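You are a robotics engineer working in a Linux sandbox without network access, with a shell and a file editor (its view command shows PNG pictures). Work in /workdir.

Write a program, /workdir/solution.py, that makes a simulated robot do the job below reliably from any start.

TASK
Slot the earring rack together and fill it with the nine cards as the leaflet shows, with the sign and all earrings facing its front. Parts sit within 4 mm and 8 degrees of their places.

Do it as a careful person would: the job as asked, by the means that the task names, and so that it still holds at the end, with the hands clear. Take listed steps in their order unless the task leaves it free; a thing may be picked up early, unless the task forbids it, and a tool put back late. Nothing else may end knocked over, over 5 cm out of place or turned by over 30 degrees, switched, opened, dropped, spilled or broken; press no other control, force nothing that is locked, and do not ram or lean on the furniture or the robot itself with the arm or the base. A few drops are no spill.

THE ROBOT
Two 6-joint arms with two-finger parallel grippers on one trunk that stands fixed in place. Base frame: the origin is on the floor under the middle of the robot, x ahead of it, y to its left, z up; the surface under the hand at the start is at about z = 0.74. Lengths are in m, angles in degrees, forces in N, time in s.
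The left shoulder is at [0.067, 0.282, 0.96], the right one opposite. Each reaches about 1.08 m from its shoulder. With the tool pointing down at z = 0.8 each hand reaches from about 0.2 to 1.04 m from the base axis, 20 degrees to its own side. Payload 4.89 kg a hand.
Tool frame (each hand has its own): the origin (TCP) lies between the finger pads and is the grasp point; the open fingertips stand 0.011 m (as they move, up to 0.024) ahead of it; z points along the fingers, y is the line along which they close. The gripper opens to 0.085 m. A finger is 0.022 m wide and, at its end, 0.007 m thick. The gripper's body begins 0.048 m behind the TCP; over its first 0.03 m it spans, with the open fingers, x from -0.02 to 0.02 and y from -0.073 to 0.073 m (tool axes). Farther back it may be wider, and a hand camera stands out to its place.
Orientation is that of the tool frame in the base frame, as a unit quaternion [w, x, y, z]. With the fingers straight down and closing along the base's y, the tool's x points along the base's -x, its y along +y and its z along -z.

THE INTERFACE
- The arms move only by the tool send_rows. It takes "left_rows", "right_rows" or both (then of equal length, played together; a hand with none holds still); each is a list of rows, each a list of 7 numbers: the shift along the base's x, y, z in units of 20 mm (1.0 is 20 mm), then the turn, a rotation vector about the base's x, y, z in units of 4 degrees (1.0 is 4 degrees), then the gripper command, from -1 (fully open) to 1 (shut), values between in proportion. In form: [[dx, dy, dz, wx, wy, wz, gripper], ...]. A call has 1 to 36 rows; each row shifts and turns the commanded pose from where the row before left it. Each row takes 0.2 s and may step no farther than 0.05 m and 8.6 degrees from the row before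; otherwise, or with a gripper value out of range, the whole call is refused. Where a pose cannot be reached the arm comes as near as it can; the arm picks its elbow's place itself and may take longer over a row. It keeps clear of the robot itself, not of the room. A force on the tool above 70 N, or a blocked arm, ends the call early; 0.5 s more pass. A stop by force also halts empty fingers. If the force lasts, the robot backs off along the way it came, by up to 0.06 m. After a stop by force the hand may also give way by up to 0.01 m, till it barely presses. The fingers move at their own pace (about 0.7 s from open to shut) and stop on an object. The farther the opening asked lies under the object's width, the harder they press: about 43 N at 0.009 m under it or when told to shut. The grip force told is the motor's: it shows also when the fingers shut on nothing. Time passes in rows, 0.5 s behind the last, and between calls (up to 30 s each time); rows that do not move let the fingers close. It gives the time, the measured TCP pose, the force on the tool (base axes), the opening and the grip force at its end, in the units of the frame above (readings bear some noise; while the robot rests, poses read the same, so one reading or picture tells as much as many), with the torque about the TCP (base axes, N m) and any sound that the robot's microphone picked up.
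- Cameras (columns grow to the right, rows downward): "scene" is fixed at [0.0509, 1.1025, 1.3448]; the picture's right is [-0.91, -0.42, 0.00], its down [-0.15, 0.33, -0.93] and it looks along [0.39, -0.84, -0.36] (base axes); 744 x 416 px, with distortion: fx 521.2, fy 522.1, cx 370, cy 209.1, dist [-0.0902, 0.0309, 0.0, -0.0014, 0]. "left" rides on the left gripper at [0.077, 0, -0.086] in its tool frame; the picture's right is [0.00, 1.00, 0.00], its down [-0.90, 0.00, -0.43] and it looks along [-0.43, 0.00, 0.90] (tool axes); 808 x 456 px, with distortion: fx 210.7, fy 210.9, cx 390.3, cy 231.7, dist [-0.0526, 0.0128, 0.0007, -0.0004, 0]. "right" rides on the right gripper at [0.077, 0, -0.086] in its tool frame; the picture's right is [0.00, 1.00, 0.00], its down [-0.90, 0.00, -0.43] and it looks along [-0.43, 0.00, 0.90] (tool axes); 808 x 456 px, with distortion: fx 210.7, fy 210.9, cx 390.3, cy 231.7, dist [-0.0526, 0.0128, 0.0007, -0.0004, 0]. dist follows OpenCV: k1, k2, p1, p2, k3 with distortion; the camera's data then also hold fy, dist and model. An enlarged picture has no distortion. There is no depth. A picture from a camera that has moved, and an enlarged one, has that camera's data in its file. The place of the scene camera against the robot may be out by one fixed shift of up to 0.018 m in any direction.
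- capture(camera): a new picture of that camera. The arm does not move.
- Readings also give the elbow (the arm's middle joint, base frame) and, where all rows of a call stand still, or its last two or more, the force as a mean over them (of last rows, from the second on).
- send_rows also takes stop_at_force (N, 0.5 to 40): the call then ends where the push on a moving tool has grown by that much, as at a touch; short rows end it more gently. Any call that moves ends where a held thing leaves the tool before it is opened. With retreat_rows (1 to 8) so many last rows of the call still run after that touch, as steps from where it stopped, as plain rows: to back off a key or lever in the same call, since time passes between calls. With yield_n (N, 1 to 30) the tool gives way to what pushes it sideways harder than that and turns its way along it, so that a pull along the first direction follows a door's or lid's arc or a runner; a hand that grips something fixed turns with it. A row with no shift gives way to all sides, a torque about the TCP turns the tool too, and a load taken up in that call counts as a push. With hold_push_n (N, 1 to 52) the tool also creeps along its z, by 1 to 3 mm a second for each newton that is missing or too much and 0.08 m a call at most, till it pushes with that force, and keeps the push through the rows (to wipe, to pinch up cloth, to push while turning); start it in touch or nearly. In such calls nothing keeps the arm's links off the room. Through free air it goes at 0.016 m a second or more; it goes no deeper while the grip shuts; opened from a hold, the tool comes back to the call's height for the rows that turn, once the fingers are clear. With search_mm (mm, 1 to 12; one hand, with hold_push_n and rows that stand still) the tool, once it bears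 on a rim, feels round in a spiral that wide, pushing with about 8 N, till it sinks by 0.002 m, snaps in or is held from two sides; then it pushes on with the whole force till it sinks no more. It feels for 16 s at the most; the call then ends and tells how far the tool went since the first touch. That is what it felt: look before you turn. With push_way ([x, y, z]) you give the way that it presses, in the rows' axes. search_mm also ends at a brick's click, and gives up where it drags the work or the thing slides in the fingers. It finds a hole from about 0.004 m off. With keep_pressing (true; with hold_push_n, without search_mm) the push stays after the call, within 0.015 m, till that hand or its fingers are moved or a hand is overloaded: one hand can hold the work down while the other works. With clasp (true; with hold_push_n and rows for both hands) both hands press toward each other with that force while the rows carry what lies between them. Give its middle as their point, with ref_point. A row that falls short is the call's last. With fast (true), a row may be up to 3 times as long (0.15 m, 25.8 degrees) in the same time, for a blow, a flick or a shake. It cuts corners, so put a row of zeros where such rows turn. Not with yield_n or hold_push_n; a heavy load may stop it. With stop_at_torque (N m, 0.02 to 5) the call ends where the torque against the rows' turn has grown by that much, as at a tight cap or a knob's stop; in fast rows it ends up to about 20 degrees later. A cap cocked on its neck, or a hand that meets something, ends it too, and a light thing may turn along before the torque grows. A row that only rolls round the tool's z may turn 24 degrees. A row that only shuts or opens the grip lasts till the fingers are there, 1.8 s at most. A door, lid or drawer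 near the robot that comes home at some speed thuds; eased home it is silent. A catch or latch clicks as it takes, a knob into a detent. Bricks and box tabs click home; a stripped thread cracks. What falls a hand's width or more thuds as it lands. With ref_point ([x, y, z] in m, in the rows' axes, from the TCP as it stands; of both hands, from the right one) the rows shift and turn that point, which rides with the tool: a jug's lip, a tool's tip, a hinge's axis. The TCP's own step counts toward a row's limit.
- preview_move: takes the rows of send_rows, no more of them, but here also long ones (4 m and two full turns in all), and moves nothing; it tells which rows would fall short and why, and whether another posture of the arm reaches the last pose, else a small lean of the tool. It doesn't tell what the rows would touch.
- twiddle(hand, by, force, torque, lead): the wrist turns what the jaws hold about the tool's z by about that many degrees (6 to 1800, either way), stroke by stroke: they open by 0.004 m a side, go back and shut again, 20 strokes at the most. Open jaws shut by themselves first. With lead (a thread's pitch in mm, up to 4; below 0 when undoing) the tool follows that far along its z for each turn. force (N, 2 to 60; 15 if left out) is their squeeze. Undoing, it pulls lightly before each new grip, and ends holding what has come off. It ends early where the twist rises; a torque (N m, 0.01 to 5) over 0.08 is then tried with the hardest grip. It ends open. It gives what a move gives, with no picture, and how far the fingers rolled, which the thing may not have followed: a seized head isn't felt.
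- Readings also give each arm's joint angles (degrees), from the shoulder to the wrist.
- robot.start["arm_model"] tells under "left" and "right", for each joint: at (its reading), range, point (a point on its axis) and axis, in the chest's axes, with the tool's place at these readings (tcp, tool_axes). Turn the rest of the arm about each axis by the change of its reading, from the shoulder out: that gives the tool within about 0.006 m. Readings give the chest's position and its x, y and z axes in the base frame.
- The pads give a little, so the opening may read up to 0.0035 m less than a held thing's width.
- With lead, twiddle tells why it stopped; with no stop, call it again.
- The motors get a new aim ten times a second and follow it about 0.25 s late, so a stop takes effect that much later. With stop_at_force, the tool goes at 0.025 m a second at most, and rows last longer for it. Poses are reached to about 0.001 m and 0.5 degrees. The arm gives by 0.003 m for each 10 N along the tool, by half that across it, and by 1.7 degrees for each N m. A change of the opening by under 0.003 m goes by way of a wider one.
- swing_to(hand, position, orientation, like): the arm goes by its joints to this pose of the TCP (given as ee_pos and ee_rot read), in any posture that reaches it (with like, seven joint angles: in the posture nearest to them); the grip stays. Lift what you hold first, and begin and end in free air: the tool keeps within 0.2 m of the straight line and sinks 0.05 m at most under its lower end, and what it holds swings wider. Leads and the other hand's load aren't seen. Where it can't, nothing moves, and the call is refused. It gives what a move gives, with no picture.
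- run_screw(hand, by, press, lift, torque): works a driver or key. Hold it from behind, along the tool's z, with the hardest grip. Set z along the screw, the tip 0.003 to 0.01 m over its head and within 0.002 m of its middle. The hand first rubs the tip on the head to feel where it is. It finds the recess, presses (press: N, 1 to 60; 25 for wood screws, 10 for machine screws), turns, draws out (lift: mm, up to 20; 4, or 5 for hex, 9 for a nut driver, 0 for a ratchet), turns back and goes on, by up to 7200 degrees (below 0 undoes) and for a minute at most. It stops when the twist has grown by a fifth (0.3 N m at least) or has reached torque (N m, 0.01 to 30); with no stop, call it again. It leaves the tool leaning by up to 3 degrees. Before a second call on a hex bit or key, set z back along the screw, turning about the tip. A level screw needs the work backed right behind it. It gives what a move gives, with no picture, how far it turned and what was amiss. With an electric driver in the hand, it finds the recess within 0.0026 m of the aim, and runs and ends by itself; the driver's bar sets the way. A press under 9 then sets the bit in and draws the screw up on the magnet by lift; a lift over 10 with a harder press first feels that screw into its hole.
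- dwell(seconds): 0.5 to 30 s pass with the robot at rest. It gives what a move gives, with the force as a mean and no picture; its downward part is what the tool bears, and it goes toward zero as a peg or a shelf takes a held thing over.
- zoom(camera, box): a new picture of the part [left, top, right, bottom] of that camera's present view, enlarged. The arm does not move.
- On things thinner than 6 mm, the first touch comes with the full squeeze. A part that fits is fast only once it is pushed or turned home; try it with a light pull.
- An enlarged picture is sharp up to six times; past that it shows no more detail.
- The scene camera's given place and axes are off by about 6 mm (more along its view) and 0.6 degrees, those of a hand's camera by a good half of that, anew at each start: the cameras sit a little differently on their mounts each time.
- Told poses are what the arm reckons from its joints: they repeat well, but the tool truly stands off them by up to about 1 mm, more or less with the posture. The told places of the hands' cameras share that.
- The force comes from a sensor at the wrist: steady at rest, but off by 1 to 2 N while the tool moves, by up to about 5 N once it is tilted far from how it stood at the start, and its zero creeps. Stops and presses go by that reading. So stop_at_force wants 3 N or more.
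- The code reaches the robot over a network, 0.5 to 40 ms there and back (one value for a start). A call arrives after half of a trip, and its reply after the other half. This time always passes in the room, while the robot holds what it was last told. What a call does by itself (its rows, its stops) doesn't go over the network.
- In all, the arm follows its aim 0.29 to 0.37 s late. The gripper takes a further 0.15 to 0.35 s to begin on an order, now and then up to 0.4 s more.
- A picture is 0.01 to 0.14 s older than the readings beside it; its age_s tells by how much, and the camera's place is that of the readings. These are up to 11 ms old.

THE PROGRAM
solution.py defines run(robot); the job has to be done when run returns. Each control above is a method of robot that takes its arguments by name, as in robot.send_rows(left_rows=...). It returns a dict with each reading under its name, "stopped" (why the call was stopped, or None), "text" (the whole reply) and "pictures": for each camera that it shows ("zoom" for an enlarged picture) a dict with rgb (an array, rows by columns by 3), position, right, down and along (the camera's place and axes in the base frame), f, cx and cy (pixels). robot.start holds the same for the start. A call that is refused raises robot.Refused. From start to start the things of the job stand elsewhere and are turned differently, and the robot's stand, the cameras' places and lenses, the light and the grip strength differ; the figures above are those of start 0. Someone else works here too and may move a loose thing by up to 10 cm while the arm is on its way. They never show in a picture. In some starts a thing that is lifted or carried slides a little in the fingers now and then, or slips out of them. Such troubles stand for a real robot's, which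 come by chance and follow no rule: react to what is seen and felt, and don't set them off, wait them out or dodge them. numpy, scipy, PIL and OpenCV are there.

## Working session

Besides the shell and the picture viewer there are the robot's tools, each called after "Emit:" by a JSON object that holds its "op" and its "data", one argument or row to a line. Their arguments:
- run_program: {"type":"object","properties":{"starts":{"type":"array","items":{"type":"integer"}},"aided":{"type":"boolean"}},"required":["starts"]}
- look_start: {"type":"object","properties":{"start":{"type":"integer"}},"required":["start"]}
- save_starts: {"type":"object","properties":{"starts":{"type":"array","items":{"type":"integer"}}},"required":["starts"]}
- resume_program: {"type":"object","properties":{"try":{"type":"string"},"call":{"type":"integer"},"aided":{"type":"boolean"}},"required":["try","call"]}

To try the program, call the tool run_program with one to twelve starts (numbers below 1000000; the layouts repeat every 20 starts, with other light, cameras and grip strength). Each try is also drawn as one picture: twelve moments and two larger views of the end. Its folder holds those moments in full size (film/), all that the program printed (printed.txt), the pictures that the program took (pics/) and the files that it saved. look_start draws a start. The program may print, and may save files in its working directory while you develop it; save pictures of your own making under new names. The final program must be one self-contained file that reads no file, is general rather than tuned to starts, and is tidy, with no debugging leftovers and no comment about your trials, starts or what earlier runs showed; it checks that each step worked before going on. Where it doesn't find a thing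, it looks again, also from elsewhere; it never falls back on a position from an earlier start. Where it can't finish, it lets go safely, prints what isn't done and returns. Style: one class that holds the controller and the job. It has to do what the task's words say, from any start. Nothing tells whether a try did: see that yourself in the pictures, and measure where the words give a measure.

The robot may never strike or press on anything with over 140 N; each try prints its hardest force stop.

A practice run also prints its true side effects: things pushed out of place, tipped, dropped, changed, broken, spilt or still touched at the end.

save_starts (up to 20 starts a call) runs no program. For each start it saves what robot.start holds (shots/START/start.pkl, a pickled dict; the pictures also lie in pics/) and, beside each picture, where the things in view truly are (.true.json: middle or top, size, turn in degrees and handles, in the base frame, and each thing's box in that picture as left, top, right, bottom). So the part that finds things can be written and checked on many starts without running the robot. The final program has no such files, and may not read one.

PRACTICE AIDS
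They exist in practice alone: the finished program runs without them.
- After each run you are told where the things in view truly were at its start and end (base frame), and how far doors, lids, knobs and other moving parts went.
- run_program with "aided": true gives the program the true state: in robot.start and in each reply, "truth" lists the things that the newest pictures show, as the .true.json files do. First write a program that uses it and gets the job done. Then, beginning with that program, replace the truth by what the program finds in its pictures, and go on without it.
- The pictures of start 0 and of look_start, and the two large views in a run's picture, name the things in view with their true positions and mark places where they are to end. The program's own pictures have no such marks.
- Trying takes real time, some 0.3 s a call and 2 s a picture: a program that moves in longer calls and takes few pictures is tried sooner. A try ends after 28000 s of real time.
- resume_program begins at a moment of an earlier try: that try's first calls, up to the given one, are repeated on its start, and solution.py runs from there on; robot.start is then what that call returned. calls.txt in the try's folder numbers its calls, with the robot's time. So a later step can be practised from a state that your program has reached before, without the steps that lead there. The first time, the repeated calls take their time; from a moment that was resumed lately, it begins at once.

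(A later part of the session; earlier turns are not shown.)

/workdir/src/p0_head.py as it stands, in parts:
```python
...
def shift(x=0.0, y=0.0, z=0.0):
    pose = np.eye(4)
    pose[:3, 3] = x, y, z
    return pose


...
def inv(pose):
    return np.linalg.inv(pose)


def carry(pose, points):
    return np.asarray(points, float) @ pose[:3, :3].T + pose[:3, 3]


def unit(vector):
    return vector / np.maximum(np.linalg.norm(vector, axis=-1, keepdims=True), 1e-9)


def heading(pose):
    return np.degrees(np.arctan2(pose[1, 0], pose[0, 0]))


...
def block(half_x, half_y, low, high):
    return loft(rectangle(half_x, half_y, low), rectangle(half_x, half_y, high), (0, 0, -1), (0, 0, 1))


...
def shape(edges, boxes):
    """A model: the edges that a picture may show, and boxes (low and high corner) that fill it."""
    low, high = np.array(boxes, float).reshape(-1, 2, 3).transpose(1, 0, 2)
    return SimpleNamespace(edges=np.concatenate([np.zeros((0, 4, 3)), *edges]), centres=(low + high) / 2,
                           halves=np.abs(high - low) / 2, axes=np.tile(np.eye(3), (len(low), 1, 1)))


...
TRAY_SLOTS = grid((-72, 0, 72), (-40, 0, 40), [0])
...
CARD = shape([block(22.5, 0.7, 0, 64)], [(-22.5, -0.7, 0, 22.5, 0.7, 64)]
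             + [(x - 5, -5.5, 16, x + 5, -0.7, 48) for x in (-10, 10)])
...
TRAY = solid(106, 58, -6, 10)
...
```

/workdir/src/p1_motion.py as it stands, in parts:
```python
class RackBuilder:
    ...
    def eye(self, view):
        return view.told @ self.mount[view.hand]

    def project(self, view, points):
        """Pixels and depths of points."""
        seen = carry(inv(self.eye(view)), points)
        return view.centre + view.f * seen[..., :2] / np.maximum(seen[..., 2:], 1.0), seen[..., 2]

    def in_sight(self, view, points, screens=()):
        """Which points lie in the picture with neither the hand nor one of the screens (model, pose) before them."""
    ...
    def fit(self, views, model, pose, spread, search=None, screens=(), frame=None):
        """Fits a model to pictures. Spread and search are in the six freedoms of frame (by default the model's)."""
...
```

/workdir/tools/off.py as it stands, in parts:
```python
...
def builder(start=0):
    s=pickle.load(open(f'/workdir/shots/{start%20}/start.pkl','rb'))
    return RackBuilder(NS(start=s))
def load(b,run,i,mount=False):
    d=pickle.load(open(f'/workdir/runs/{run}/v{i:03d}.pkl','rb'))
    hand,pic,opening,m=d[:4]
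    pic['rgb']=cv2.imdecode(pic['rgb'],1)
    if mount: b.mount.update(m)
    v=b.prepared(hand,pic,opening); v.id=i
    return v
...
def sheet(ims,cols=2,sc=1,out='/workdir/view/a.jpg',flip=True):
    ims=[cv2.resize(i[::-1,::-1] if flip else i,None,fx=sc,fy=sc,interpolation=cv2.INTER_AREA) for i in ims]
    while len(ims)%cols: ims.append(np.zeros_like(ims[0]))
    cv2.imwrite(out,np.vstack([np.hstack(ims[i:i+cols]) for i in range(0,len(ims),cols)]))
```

View /workdir/runs/007_start0/film.png

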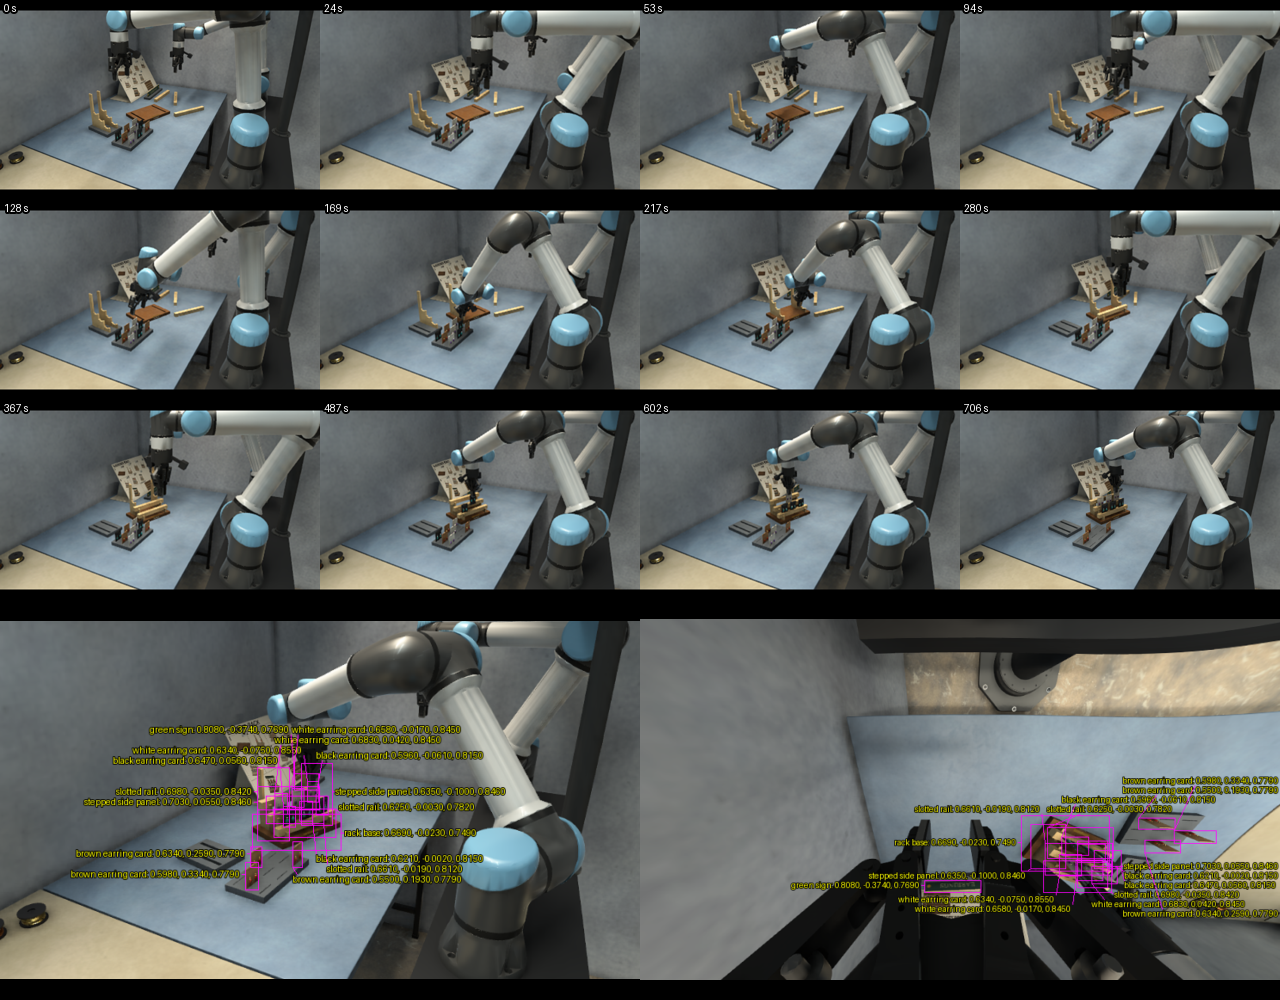

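```bash
cd /workdir/runs/007_start0; tail -n +135 log.txt | grep -v "fit search" | grep -v "play [lr] [1-6]  err" | sed -e 's/doubt.*//' -e 's/ T \[[^]]*\]//' -e "s/{'stop_at_force': /SF/" -e 's/stopped in row/STOP/' -e 's/(left hand).*//' -e 's/(right hand).*//' -e 's/  */ /g' -e 's/ r[0-9]*\]/]/' | awk '/PLAN/{n++} n>=1' | grep -v "fit refit.* m0.[89].*moved \[[ -]*0\.[0-4][0-9]* *-\?0\.[0-4]" | cut -c1-150 | head -150
```

```text
[108 t220] PLAN rail [ 440.04 -157.91 739.14] right tip [0. 0. 7.] z [ 0. 0. -1.] x [-1. 0. -0.] seat [ 0. -48. 25.]
[112 t231] fit refit v [33] m0.83 moved [ 1.41 -1.38 1.62 -0. 0.01 -0.04] 
[114 t236] play r 13 SF6} err [ 1.4 -0.52 -0.21 0.1 0.05 0.34] F [ 0.7 0.2 -1. ] w41.6 
[117 t241] play r 9 err [ 1.97 -0.31 -0.62 0.15 0.21 0.16] F [ 0.4 -0.7 -1.2] w22.1 
[119 t251] play r 41 err [-1.02 -0.51 -0.89 -0.12 -0.19 0.28] F [ 0.6 -0.1 -0.8] w22.1 
[120 t251] fit look_at_load v [34] m0.92 moved [ 0.03 0.2 0.67 -0.02 -0.62 0.22] 
[120 t251] fit refit v [34] m0.92 moved [-1.14 0.25 0.95 -0.05 -0.01 0.1 ] 
[125 t256] fit look_at_load v [35] m0.88 moved [-0.02 0. 0.19 -0.02 0.14 0.03] 
[125 t256] error [ 0.14 0.16 17.5 0.15 0.09 -0.09]
[131 t263] fit look_at_load v [36] m0.85 moved [ 0.05 -0.05 0.25 -0.02 0.03 0. ] 
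[131 t263] error [ 0.06 -0.24 13.88 -0.18 -0.21 0.35]
[132 t267] play r 15 SF6} err [-1.54 -0.32 -5.79 -0.08 -0.36 0.18] F [ 0.7 -0.3 -0.2] w22.1 STOP 15 
[132 t267] pressed [ 0.21 -0.09 0.58 0.05 -0.5 0.19]
[135 t270] fit place v [37] m0.72 moved [-0.07 0.19 0.16 -0.12 -0.05 0.35] 
[135 t270] PLAN rail [ 718.98 -344.04 739.79] right tip [0. 0. 7.] z [ 0. 0. -1.] x [-1. 0. -0.] seat [ 0. -8. 55.]
[139 t284] fit refit v [38] m0.80 moved [ 0.01 -0.93 0.97 0. -0. -0.12] 
[141 t289] play r 13 SF6} err [-0.11 -0.1 -0.18 0.01 0.32 -0.18] F [ 0.7 0.4 -0.4] w42.0 
[143 t293] play r 9 err [-0.1 0.1 0.32 0.01 0.32 0.31] F [ 0.7 -0.3 -1.9] w22.1 
[145 t306] play r 53 err [-0.11 0.59 0.42 0.16 0.03 0.18] F [ 0.7 -0.2 -1. ] w22.1 
[146 t306] fit look_at_load v [39] m0.91 moved [ 0.22 0.27 0.48 -0. -0.45 0.16] 
[152 t313] fit look_at_load v [40] m0.89 moved [ 0.13 -0.13 0.31 -0.02 -0.01 0.09] 
[152 t313] error [ 0.1 -0.19 17.41 0.22 0.02 0.05]
[158 t319] fit look_at_load v [41] m0.86 moved [ 0.02 0.1 0.17 -0.01 0.06 -0.05] 
[158 t319] error [-0.79 0.1 13.56 -0.16 0.33 0.12]
[164 t326] fit look_at_load v [42] m0.89 moved [-0.05 0.03 0.12 -0.01 0.08 -0.01] 
[164 t326] error [ 0.34 0.29 13.05 -0.15 0.41 0.12]
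[165 t329] play r 15 SF6} err [-0.17 0.51 -5.29 -0.12 -0.07 -0.05] F [ 0.1 -0.4 0.4] w22.1 STOP 15 
[165 t329] pressed [ 0.22 0.13 0.54 0.05 -0.12 0.05]
[168 t333] fit place v [43] m0.72 moved [-0.09 0.08 0.19 -0.11 0.35 0.03] 
[168 t333] PLAN rail [ 607.59 -336.73 739.59] right tip [0. 0. 7.] z [-0.17 0. -0.98] x [-0.98 0. 0.17] seat [ 0. 32. 85.]
[172 t347] fit refit v [44] m0.77 moved [-0.69 -0.69 1.16 0. 0.01 0.01] 
[174 t352] play r 13 SF6} err [-0.45 0.26 -0.11 0.33 0.11 0.07] F [ 0.5 -0.4 0.4] w42.4 
[178 t359] play r 9 err [-0.37 0.43 0.36 0.5 0.42 0.06] F [ 0.6 -0.6 -1.1] w22.1 
[180 t372] play r 56 err [-0.02 -1.2 0.12 0.24 0.42 0.2 ] F [ 0.4 0.1 -0.7] w22.1 
[181 t372] fit look_at_load v [45] m0.90 moved [ 0.35 0.26 0.08 -0.02 -0.18 0.1 ] 
[187 t379] fit look_at_load v [46] m0.87 moved [-0. -0.08 -0.1 -0.02 -0.01 0.03] 
[187 t379] error [-0.17 -0.08 17.8 0.24 -0.2 -0.15]
[193 t386] fit look_at_load v [47] m0.85 moved [ 0.03 -0.03 -0. -0.02 -0.02 0.01] 
[193 t386] error [-0.43 0.58 13.27 0.34 0.31 -0.1 ]
[199 t392] fit look_at_load v [48] m0.84 moved [-0.16 0.07 -0.26 0.01 0.1 -0.02] 
[199 t392] fit refit v [48] m0.79 moved [ 0.15 -0.11 -0.06 -0.03 0. 0.02] 
[199 t392] error [ 0.38 -0.26 14.06 -0.06 -0.02 -0.22]
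[205 t399] fit look_at_load v [49] m0.76 moved [ 0.24 -0.09 0.09 -0. -0.19 0.07] 
[205 t399] fit refit v [49] m0.77 moved [ 0.11 0.12 0.05 -0. -0.01 -0.02] 
[205 t399] error [ 0.03 -0.25 13.9 -0.02 -0.2 0.3 ]
[206 t402] play r 15 SF6} err [ 0.91 -0.62 -4.74 0.43 0.21 0.04] F [0.2 0. 0.7] w22.1 STOP 15 
[206 t402] pressed [-0.02 -0.18 0.39 0.08 -0.26 0.29]
[209 t406] fit place v [50] m0.72 moved [ 0.17 -0.01 0.42 -0.08 0.15 0.22] 
[209 t406] PLAN black card [599.85 189.06 746.27] left tip [ 0. 0. 50.] z [ 0. 0. -1.] x [-1. 0. -0.] seat [-64. -48. 38.]
[213 t420] fit refit v [51] m0.74 moved [-0.75 0.23 0.05 -0.01 -0.03 0.02] 
[215 t425] play l 11 SF6} err [ 0.23 -0.7 -0.8 -0.07 0.41 -0.05] F [-0.5 0.2 -0.6] w16.8 
[221 t434] play l 8 err [ 0.12 -0.75 -0.62 -0.23 0.25 0.25] F [-0.1 0.3 -1.8] w1.3 
[222 t436] play l 10 err [-0.22 -1.01 -0.58 -0.17 0.08 0.04] F [-0.1 0. -0.7] w1.3 
[223 t436] fit look_at_load v [52] m0.83 moved [-0.26 0.19 -0.02 -0.26 -0.04 0.03] 
[223 t436] fit refit v [52] m0.92 moved [ 1.86 -0.48 -0.42 0.12 -0.17 -0.23] 
[229 t444] fit look_at_load v [53] m0.84 moved [-0.34 0.1 -0.05 0.28 -0.14 -0.03] 
[229 t444] error [ 1.96 -0.06 16.46 -0.38 -0.25 -0.41]
[235 t450] fit look_at_load v [54] m0.63 moved [-0.37 -0.03 -0.1 -0.11 0.04 -0.06] 
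[235 t450] error [ 0.78 -1.04 12.44 0.01 0.15 0.25]
[241 t457] fit look_at_load v [55] m0.84 moved [ 0.9 0.04 0.16 -0.07 0.6 -0.02] 
[241 t457] error [-1.71 0.71 12.31 0.43 0.5 -0.33]
[247 t463] fit look_at_load v [56] m0.77 moved [-0.21 0.12 -0.02 0.03 0.16 0.02] 
[247 t463] error [-0.17 -0.38 12.57 -0.15 0.04 0.07]
[248 t467] play l 14 SF6} err [-1.25 -0.59 -5.61 0.1 0.3 0.09] F [-0.3 0.6 0.8] w1.3 STOP 14 
[248 t467] pressed [ 0.16 -0. 0.57 -0.15 0.04 0.07]
[251 t471] fit place v [57] m0.62 moved [-0.01 0.39 0.02 0.69 -0. -1.04] 
[251 t471] PLAN black card [564.51 263.76 746.13] left tip [ 0. 0. 50.] z [ 0. 0. -1.] x [-1. 0. -0.] seat [ 0. -48. 38.]
[254 t475] fit refit v [58] m0.71 moved [ 0.64 -0.28 -0.18 0.01 -0.02 0.07] 
[256 t479] play l 11 SF6} err [-0.01 0.08 0.15 -0. -0.16 0.24] F [-0.1 0.2 -0.8] w16.8 
[258 t483] play l 8 err [ 0.68 -0.16 0.75 -0. -0.16 -0.17] F [ 0.4 0.2 -0.8] w1.3 
[259 t487] play l 17 err [-0.26 0.01 0.57 -0.14 0.03 0.06] F [-0.3 0.5 -0.5] w1.3 
[260 t487] fit look_at_load v [59] m1.00 moved [-0.01 0.17 0. -0.1 -0.01 0.04] 
[260 t487] fit refit v [59] m0.82 moved [ 0.24 0.58 -0.5 -0.03 0.02 0.05] 
[266 t495] fit look_at_load v [60] m0.78 moved [ 0.02 0.18 0.05 0.12 -0.06 -0.08] 
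[266 t495] error [ 0.45 0.6 16.11 -0.07 -0.16 -0.01]
[272 t501] fit look_at_load v [61] m0.87 moved [ 0.03 0.05 0.01 0.1 0.02 -0.06] 
[272 t501] error [-0.29 -0.19 12.89 0.01 0.13 0.04]
[273 t505] play l 14 SF6} err [-0.37 -0.17 -0.54 -0.16 -0.06 0.04] F [-0.8 0.2 2.6] w1.3 
[273 t505] pressed [ 0.01 0.23 -2.51 0.07 0.22 0.04]
[276 t508] fit place v [62] m0.60 moved [-0.01 0.38 -0. 0.29 -0. -0.4 ] 
[276 t508] PLAN black card [648.24 330.11 746.12] left tip [ 0. 0. 50.] z [ 0. 0. -1.] x [-1. 0. -0.] seat [ 64. -48. 38.]
[279 t513] fit refit v [63] m0.73 moved [ 0.4 -1.98 0.98 -0.02 0.03 -0.18] 
[281 t518] play l 11 SF6} err [-0.34 0.48 0.9 -0.16 0.01 -0.08] F [ 0. 0.5 -0.3] w16.8 
[287 t527] play l 8 err [ 0.26 -0.15 0.98 -0.25 -0.24 0.23] F [ 0. 0.2 -0.8] w1.3 
[288 t532] play l 21 err [-0.17 -0.21 0.93 -0.2 -0.07 -0.23] F [-0.2 0.2 -0.5] w1.3 
[289 t532] fit look_at_load v [64] m0.81 moved [0.05 0.21 0. 0.02 0.01 0.05] 
[292 t535] fit look_at_load v [65] m0.81 moved [ 0.15 0.14 0.08 0.04 -0.01 -0. ] 
[292 t535] error [ 0.8 -0.03 16.49 0.07 -0.06 0.14]
[298 t542] fit look_at_load v [66] m0.88 moved [ 0.68 -0. 0.15 -0.09 0.33 -0.08] 
[298 t542] error [-0.76 1.01 12.44 0.13 0.21 0.18]
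[304 t548] fit look_at_load v [67] m0.91 moved [-0.36 0.02 -0.12 0.04 0.45 -0.02] 
[304 t548] error [-0.82 0.06 12.46 0.19 0.58 0.18]
[310 t554] fit look_at_load v [68] m0.91 moved [-0.01 0.01 0.02 0.04 0.02 0. ] 
[310 t554] error [ 0.53 0.06 12.15 -0.24 0.07 0.32]
[311 t558] play l 14 SF6} err [ 0.09 -0.24 -2.15 -0.01 0.2 -0.17] F [0.1 1.2 1.1] w1.3 STOP 14 
[311 t558] pressed [ 0.56 0.36 -1.45 -0.28 0.23 0.32]
[314 t562] fit refit v [69] m0.82 moved [ 0.51 -0.1 -0.54 0.05 -0.04 0.1 ] 
[314 t562] fit place v [69] m0.45 moved [-0.04 0.55 -0. -0.19 -0.03 -0.49] 
[314 t562] PLAN white card [637.53 186.12 747.24] left tip [ 0. 0. 50.] z [ 0. 0. -1.] x [-1. 0. -0.] seat [ 0. -8. 68.]
[317 t567] fit refit v [70] m0.65 moved [-1.58 -1.45 -0.65 0.03 -0.03 0.18] 
[319 t571] play l 11 SF6} err [-0.13 -0.16 -0.66 -0.18 -0.48 0.33] F [-0.2 0.7 -0.6] w16.8 
[322 t576] play l 8 err [ 0.64 -0.26 0.09 -0.18 -0.48 0.17] F [-0.4 0.8 -0.9] w1.3 
[323 t580] play l 13 err [-0.4 -0.15 0.37 0.02 -0.56 -0.08] F [ 0. 0.8 -0.4] w1.3 
[324 t580] fit look_at_load v [71] m0.90 moved [ 0.01 0.28 0. -0.05 0.01 0.02] 
[330 t587] fit look_at_load v [72] m0.88 moved [-0.08 0.11 0.01 0.05 -0. -0.04] 
[330 t587] error [-0.15 -0.07 17.07 -0.02 0.11 0.2 ]
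[336 t594] fit look_at_load v [73] m0.87 moved [ 0. 0.01 0. 0. 0. -0. ] 
[336 t594] error [ 0.28 -0.32 12.08 0.07 0.04 0.26]
[342 t600] fit look_at_load v [74] m0.88 moved [-0.04 -0.02 -0. -0.05 -0.02 -0. ] 
[342 t600] error [-0.34 0.27 13.16 0.08 0.19 -0.38]
[348 t607] fit look_at_load v [75] m0.90 moved [ 0.09 -0.01 0.04 -0.01 -0.05 0.03] 
[348 t607] error [-0.52 0.38 12.57 0.27 -0.02 0.16]
[349 t610] play l 14 SF6} err [-0.31 -0.26 -2. -0.44 -0.27 0.2 ] F [-0.3 0.3 3.7] w1.3 
[349 t610] pressed [-0.42 0.59 -1.23 0.27 -0.02 0.16]
[352 t614] fit place v [76] m0.79 moved [-0. -0.49 -0. 0.33 -0.01 -0.14] 
[352 t614] PLAN white card [600.74 262.09 746.47] left tip [ 8. 0. 50.] z [ 0. 0. -1.] x [-1. 0. -0.] seat [-64. -8. 68.]
[355 t619] fit refit v [77] m0.71 moved [ 0.97 -1.67 -0.04 0.04 0.01 -0.53] 
[357 t624] play l 11 SF6} err [ 0.05 -0.06 0.82 -0.1 -0.56 0.33] F [0. 0.8 0. ] w16.8 
[360 t628] play l 8 err [-0.5 -0.18 1.04 0.06 -0.57 0.18] F [ 0.1 1.2 -1.1] w1.3 
[361 t632] play l 14 err [ 0.02 -0.09 0.99 -0.28 -0.2 0.05] F [ 0.3 1.1 -0.3] w1.3 
[362 t632] fit look_at_load v [78] m0.83 moved [ 0.01 0.32 0.01 -0.02 -0.01 0.07] 
[368 t640] fit look_at_load v [79] m0.94 moved [ 0.94 0.03 0.28 -0.13 -0.08 0.06] 
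[368 t640] error [-0.63 -1.02 17.06 -0.25 0.04 0.17]
[374 t646] fit look_at_load v [80] m0.89 moved [ 0.04 -0. 0.02 0.18 0.07 0.06] 
[374 t646] error [ 0.04 -0.28 12.85 -0.41 -0.04 -0.4 ]
[380 t653] fit look_at_load v [81] m0.89 moved [ 0.01 -0.04 0.02 0.03 -0.05 0.07] 
[380 t653] error [-0.34 -0.31 12.35 -0.42 -0.01 0.04]
[381 t656] play l 14 SF6} err [-0.21 -0.11 -1.24 0.12 0.05 0.06] F [-1. 0.9 3.2] w1.3 
[381 t656] pressed [-0.6 -0.14 -1.73 -0.45 0.15 -0.06]
[384 t660] fit refit v [82] m0.80 moved [ 0.2 -0.53 0.26 -0.03 -0.04 -0.04] 
[384 t660] fit place v [82] m0.62 moved [-0.05 0.44 0. -0.1 -0.04 -0.09] 
[384 t660] PLAN white card [564. 335.67 746.26] left tip [-8. 0. 50.] z [ 0. 0. -1.] x [-1. 0. -0.] seat [64. -8. 68.]
[387 t667] fit refit v [83] m0.71 moved [ 0.98 -2.13 0.14 0.01 0.03 -0.09] 
[389 t671] play l 11 SF6} err [-0.84 -0.1 1.46 -0.26 -0.4 -0.02] F [ 0. 1.2 -0.5] w16.8 
[395 t680] play l 8 err [-1.11 -0.71 1.68 -0.1 -0.56 -0.09] F [-0.5 0.7 -0.8] w1.3 
[396 t686] play l 24 err [-0.82 0.28 1.4 0.12 -0.46 0.18] F [-0.4 0.9 -0.8] w1.3 
[397 t686] fit look_at_load v [84] m0.86 moved [0.01 0.22 0. 0.04 0. 0.04] 
[397 t686] fit refit v [84] m0.73 moved [-0.12 0.73 -1.08 0.01 -0. 0.09] 
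[403 t693] fit look_at_load v [85] m0.74 moved [ 0. 0.12 0. -0.02 0.02 0.02] 
[403 t693] fit refit v [85] m0.73 moved [-0.04 0.27 0.14 -0.05 0.08 0.04] 
[403 t693] error [ 0.5 0.72 16.31 0.51 0.19 0.14]
[409 t700] fit look_at_load v [86] m0.74 moved [ 0.11 0.03 0. -0.04 0.05 0. ] 
[409 t700] fit refit v [86] m0.74 moved [-0.16 0.08 0.29 -0.03 0.03 -0.07] 
[409 t700] error [ 0.19 -0.49 13.29 0.07 0.27 0.12]
[410 t702] play l 15 SF6} err [ -0.94 0.75 -16.13 0.06 -0.09 0.08] F [ 0.1 1.3 -0.3] w1.3 STOP 6 
[410 t702] pressed [-0.01 0.2 11.99 0.07 0.27 0.12]
[411 t703] play l 14 SF10} err [ 0.17 0.14 -16.8 0. 0. 0. ] F [-0.4 1.3 0.7] w1.3 STOP 6 
[411 t703] pressed [-0.18 0.34 11.99 0.07 0.27 0.12]
[412 t706] play l 14 SF14} err [ 0.12 0.27 -16.8 0. 0. 0. ] F [-0.6 0.9 1. ] w1.3 STOP 9 
[412 t706] pressed [-0.3 0.61 11.99 0.07 0.27 0.12]
```

```bash
cd /workdir/tools; cat >> off.py <<'E'
def fits(run):
    F=pickle.load(open(f'/workdir/runs/{run}/fits.pkl','rb'))
    return [NS(who=w,ids=i,model=NS(**m),before=p,after=q,screens=[(NS(**a),c) for a,c in s],spread=sp,search=se,frame=fr) for w,i,m,p,q,s,sp,se,fr in F]
def overlay(b,run,i,F,step=2.0,raw=False):
    v=load(b,run,i,True); im=v.rgb[:,:,::-1].copy()
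    if not raw:
        for k,f in enumerate([f for f in F if f.ids==[i]]):
            ends=carry(f.after,f.model.edges[:,:2]); eye=b.eye(v)[:3,3]
            facing=np.einsum("ikj,ij->ik", f.model.edges[:, 2:] @ f.after[:3, :3].T, unit(eye - ends.mean(axis=1)))
            P=np.concatenate([np.linspace(a,c,max(3,int(np.linalg.norm(a-c)/step))) for a,c in ends[facing.max(1)>0.02]])
            P=P[b.in_sight(v,P,[(f.model,f.after),*f.screens])]
            for u in b.project(v,P)[0]:
                cv2.circle(im,(int(u[0]*16),int(u[1]*16)),10,[(0,0,255),(0,255,0),(255,0,255),(0,255,255)][k%4],-1,cv2.LINE_AA,4)
    return im
E
cat > ov.py <<'E'
from off import *
run=sys.argv[1]; b=builder(int(run.split('start')[1])); F=fits(run)
ims=[]
for a in sys.argv[4:]:
    im=overlay(b,run,int(a.strip('r')),F,raw='r' in a); cv2.putText(im,a,(5,25),0,0.8,(255,255,255),2); ims.append(im)
sheet(ims,int(sys.argv[2]),float(sys.argv[3]),flip=False)
E
python ov.py 007_start0 2 1 86r 86 83 84 81 77
```

```text
(no output)
```

View /workdir/view/a.jpg

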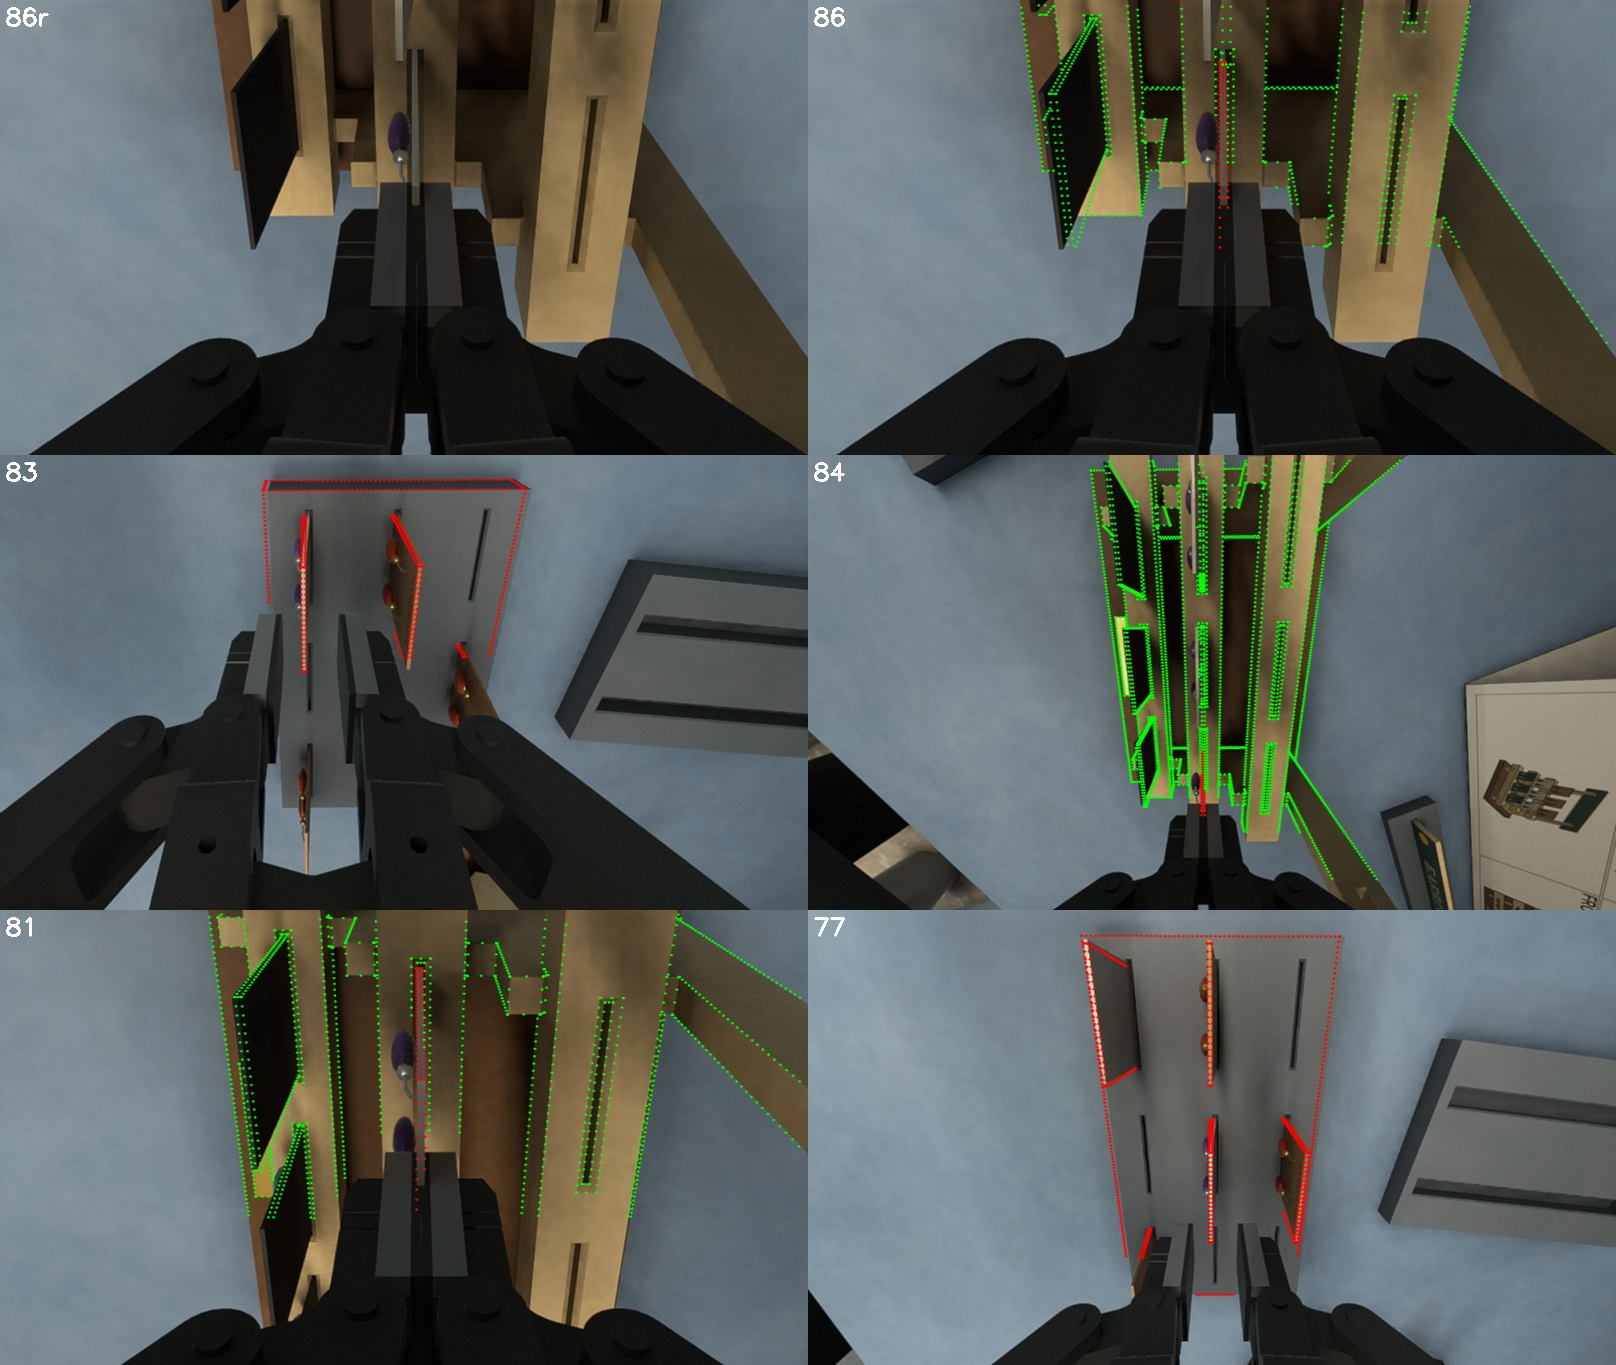

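```bash
cd /workdir/tools; cat > t_crop.py <<'E'
from off import *
run='007_start0'; b=builder(0); F=fits(run); ims=[]
for i in (52,53,56,59,60,64,65,68,71,72,78,79,84,85,86):
    v=load(b,run,i,True); st=pickle.load(open(f'/workdir/runs/{run}/v{i:03d}.pkl','rb'))[4]
    f=[f for f in F if f.ids==[i] and f.who=='look_at_load'][0]
    P=b.project(v,carry(f.before,[[-22.5,0,0],[-22.5,0,64],[22.5,0,0],[22.5,0,64]]))[0]
    k=0 if P[0,1]<P[2,1] else 2
    a,c=P[k],P[k+1]; s=420/np.linalg.norm(a-c)
    M=np.array([[s,0,55-s*a[0]],[0,s,70-s*a[1]]]); im=cv2.warpAffine(v.rgb[:,:,::-1],M,(110,600),flags=cv2.INTER_CUBIC)
    im=np.clip(255*(im/255.)**0.7,0,255).astype('u1')
    for y in (70,490): im[y,:35]=(0,0,255); im[y,75:]=(0,0,255)
    cv2.putText(im,str(i),(5,20),0,0.6,(255,255,255),2); ims.append(im)
    T=[t for t in st['truth'] if 'card' in t['name'] and t['centre'][2]>0.79]
    T=min(T,key=lambda t:np.linalg.norm(np.array(t['centre'])*1000-carry(f.before,[0,0,32]))) if T else None
    if T: print(i,carry(inv(f.before),np.array(T['centre'])*1000),T['tilt'],round(T['yaw']-heading(f.before),1))
sheet(ims,15,1,flip=False)
E
python t_crop.py
```

```text
52 [ 1.2  -2.11 32.72] 0 -0.2
53 [ 0.81 -3.54 33.27] 0 0.4
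56 [ 1.53 -3.24 30.  ] 1 -0.1
59 [ 0.71 -2.65 32.84] 0 0.1
60 [-0.22 -2.84 32.6 ] 0 0.1
64 [-0.44 -2.26 31.93] 0 -0.2
65 [-0.94 -3.36 31.94] 0 -0.1
68 [ 0.66 -3.13 32.47] 1 -0.3
71 [ 0.63 -3.29 32.65] 1 -0.2
72 [ 0.3  -3.18 32.53] 0 -0.2
78 [-0.8  -3.33 32.03] 0 0.1
79 [ 0.09 -2.59 32.45] 0 -0.2
84 [-1.31 -2.55 28.93] 2 0.3
85 [-1.56 -2.37 28.55] 3 -0.2
86 [-1.84 -2.83 28.27] 3 -0.1
```

View /workdir/view/a.jpg

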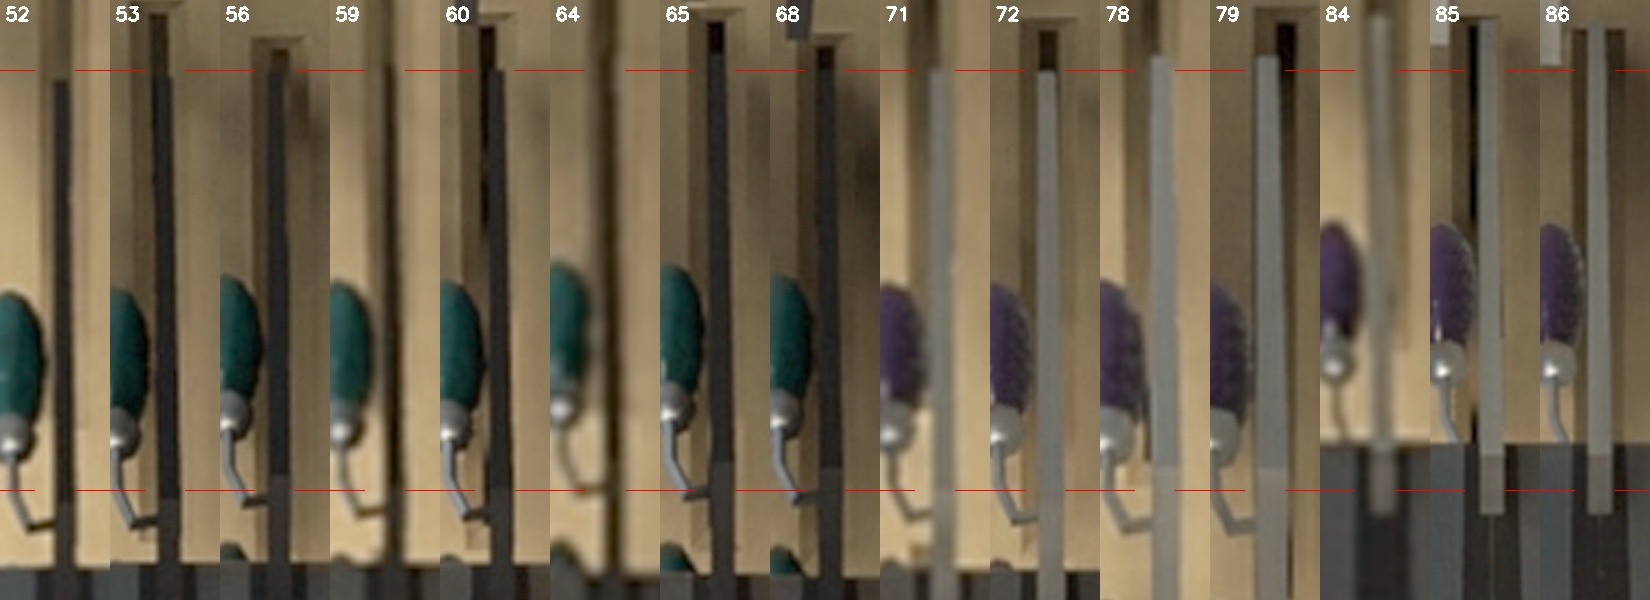

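```bash
cd /workdir/tools; cat > t_tray.py <<'E'
from off import *
run='007_start0'; b=builder(0)
def state(i): return pickle.load(open(f'/workdir/runs/{run}/v{i:03d}.pkl','rb'))[4]
for i in (20,51,70,77,83):
    v=load(b,run,i,True); T=state(i)['things']
    tray=[t for t in T if t['kind']=='card holder'][0]['pose']
    cards=[t['pose'] for t in T if t['kind']=='card' and t['pose'][1,3]>150]
    scr=[(shape([],[(-23,-4,10,23,1.5,64)]),c) for c in cards]
    sl=shape([block(23.1,1.1,9,10)[1::3]+[[x,y,0],[x,y,0],[0,0,0],[0,0,0]] for x,y,_ in TRAY_SLOTS],[(-100,-50,-6,100,50,9)])
    f=b.fit([v],sl,tray,(3,3,.3,.05,.05,1),(3,3,0,0,0,1),scr); P=f.pose; s=f'{i} slots m{f.match:.2f} {f.moved[[0,1,5]]}'
    E=block(106,58,-6,10)[1::3]
    for k,(ax,nm) in enumerate(((1,'-y'),(0,'+x'),(1,'+y'),(0,'-x'))):
        sp=np.full(6,.01); sp[ax]=5; se=np.zeros(6); se[ax]=5
        g=b.fit([v],shape([E[k:k+1]],[(-100,-50,-6,100,50,9)]),P,sp,se,scr); s+=f' {nm} {g.moved[ax]:.2f}({g.match:.1f})'
    print(s)
    print('   lean',[round(b.fit([v],CARD,P@shift(*min(TRAY_SLOTS,key=lambda q:np.linalg.norm(carry(P,q)-c[:3,3]))),(0.3,0.1,0.3,3,0.1,0.2),(0,0,0,4,0,0),[(TRAY,P)]).moved[3],1) for c in cards])
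E
python t_tray.py
```

```text
20 slots m0.33 [-0.72 -0.    0.11] -y -4.63(1.0) +x 0.87(0.6) +y 2.11(0.5) -x 0.95(0.6)
   lean [np.float64(0.7), np.float64(1.0), np.float64(1.1), np.float64(0.4), np.float64(0.7), np.float64(0.9), np.float64(0.2), np.float64(0.5), np.float64(0.7)]
51 slots m0.00 [0. 0. 0.] -y 1.44(0.5) +x -0.70(0.4) +y 2.36(1.0) -x 0.00(0.0)
   lean [np.float64(-0.5), np.float64(-0.4), np.float64(-0.1), np.float64(-0.4), np.float64(-1.7), np.float64(-0.1), np.float64(-0.3), np.float64(-1.7), np.float64(-0.2)]
70 slots m0.90 [-0.    1.04  0.05] -y -0.59(0.8) +x -1.87(0.8) +y -0.29(1.0) -x 0.00(0.0)
   lean [np.float64(1.9), np.float64(1.9), np.float64(2.1), np.float64(2.0), np.float64(2.2), np.float64(0.6)]
77 slots m0.97 [ 0.    0.42 -0.51] -y -0.33(0.8) +x 0.56(0.2) +y 0.48(1.0) -x 1.03(1.0)
   lean [np.float64(1.3), np.float64(1.7), np.float64(1.9), np.float64(1.8), np.float64(1.9)]
83 slots m1.00 [ 0.    0.01 -0.4 ] -y -0.66(0.3) +x 0.00(0.0) +y 0.53(0.6) -x 1.18(1.0)
   lean [np.float64(0.0), np.float64(0.8), np.float64(2.2), np.float64(2.3)]
```

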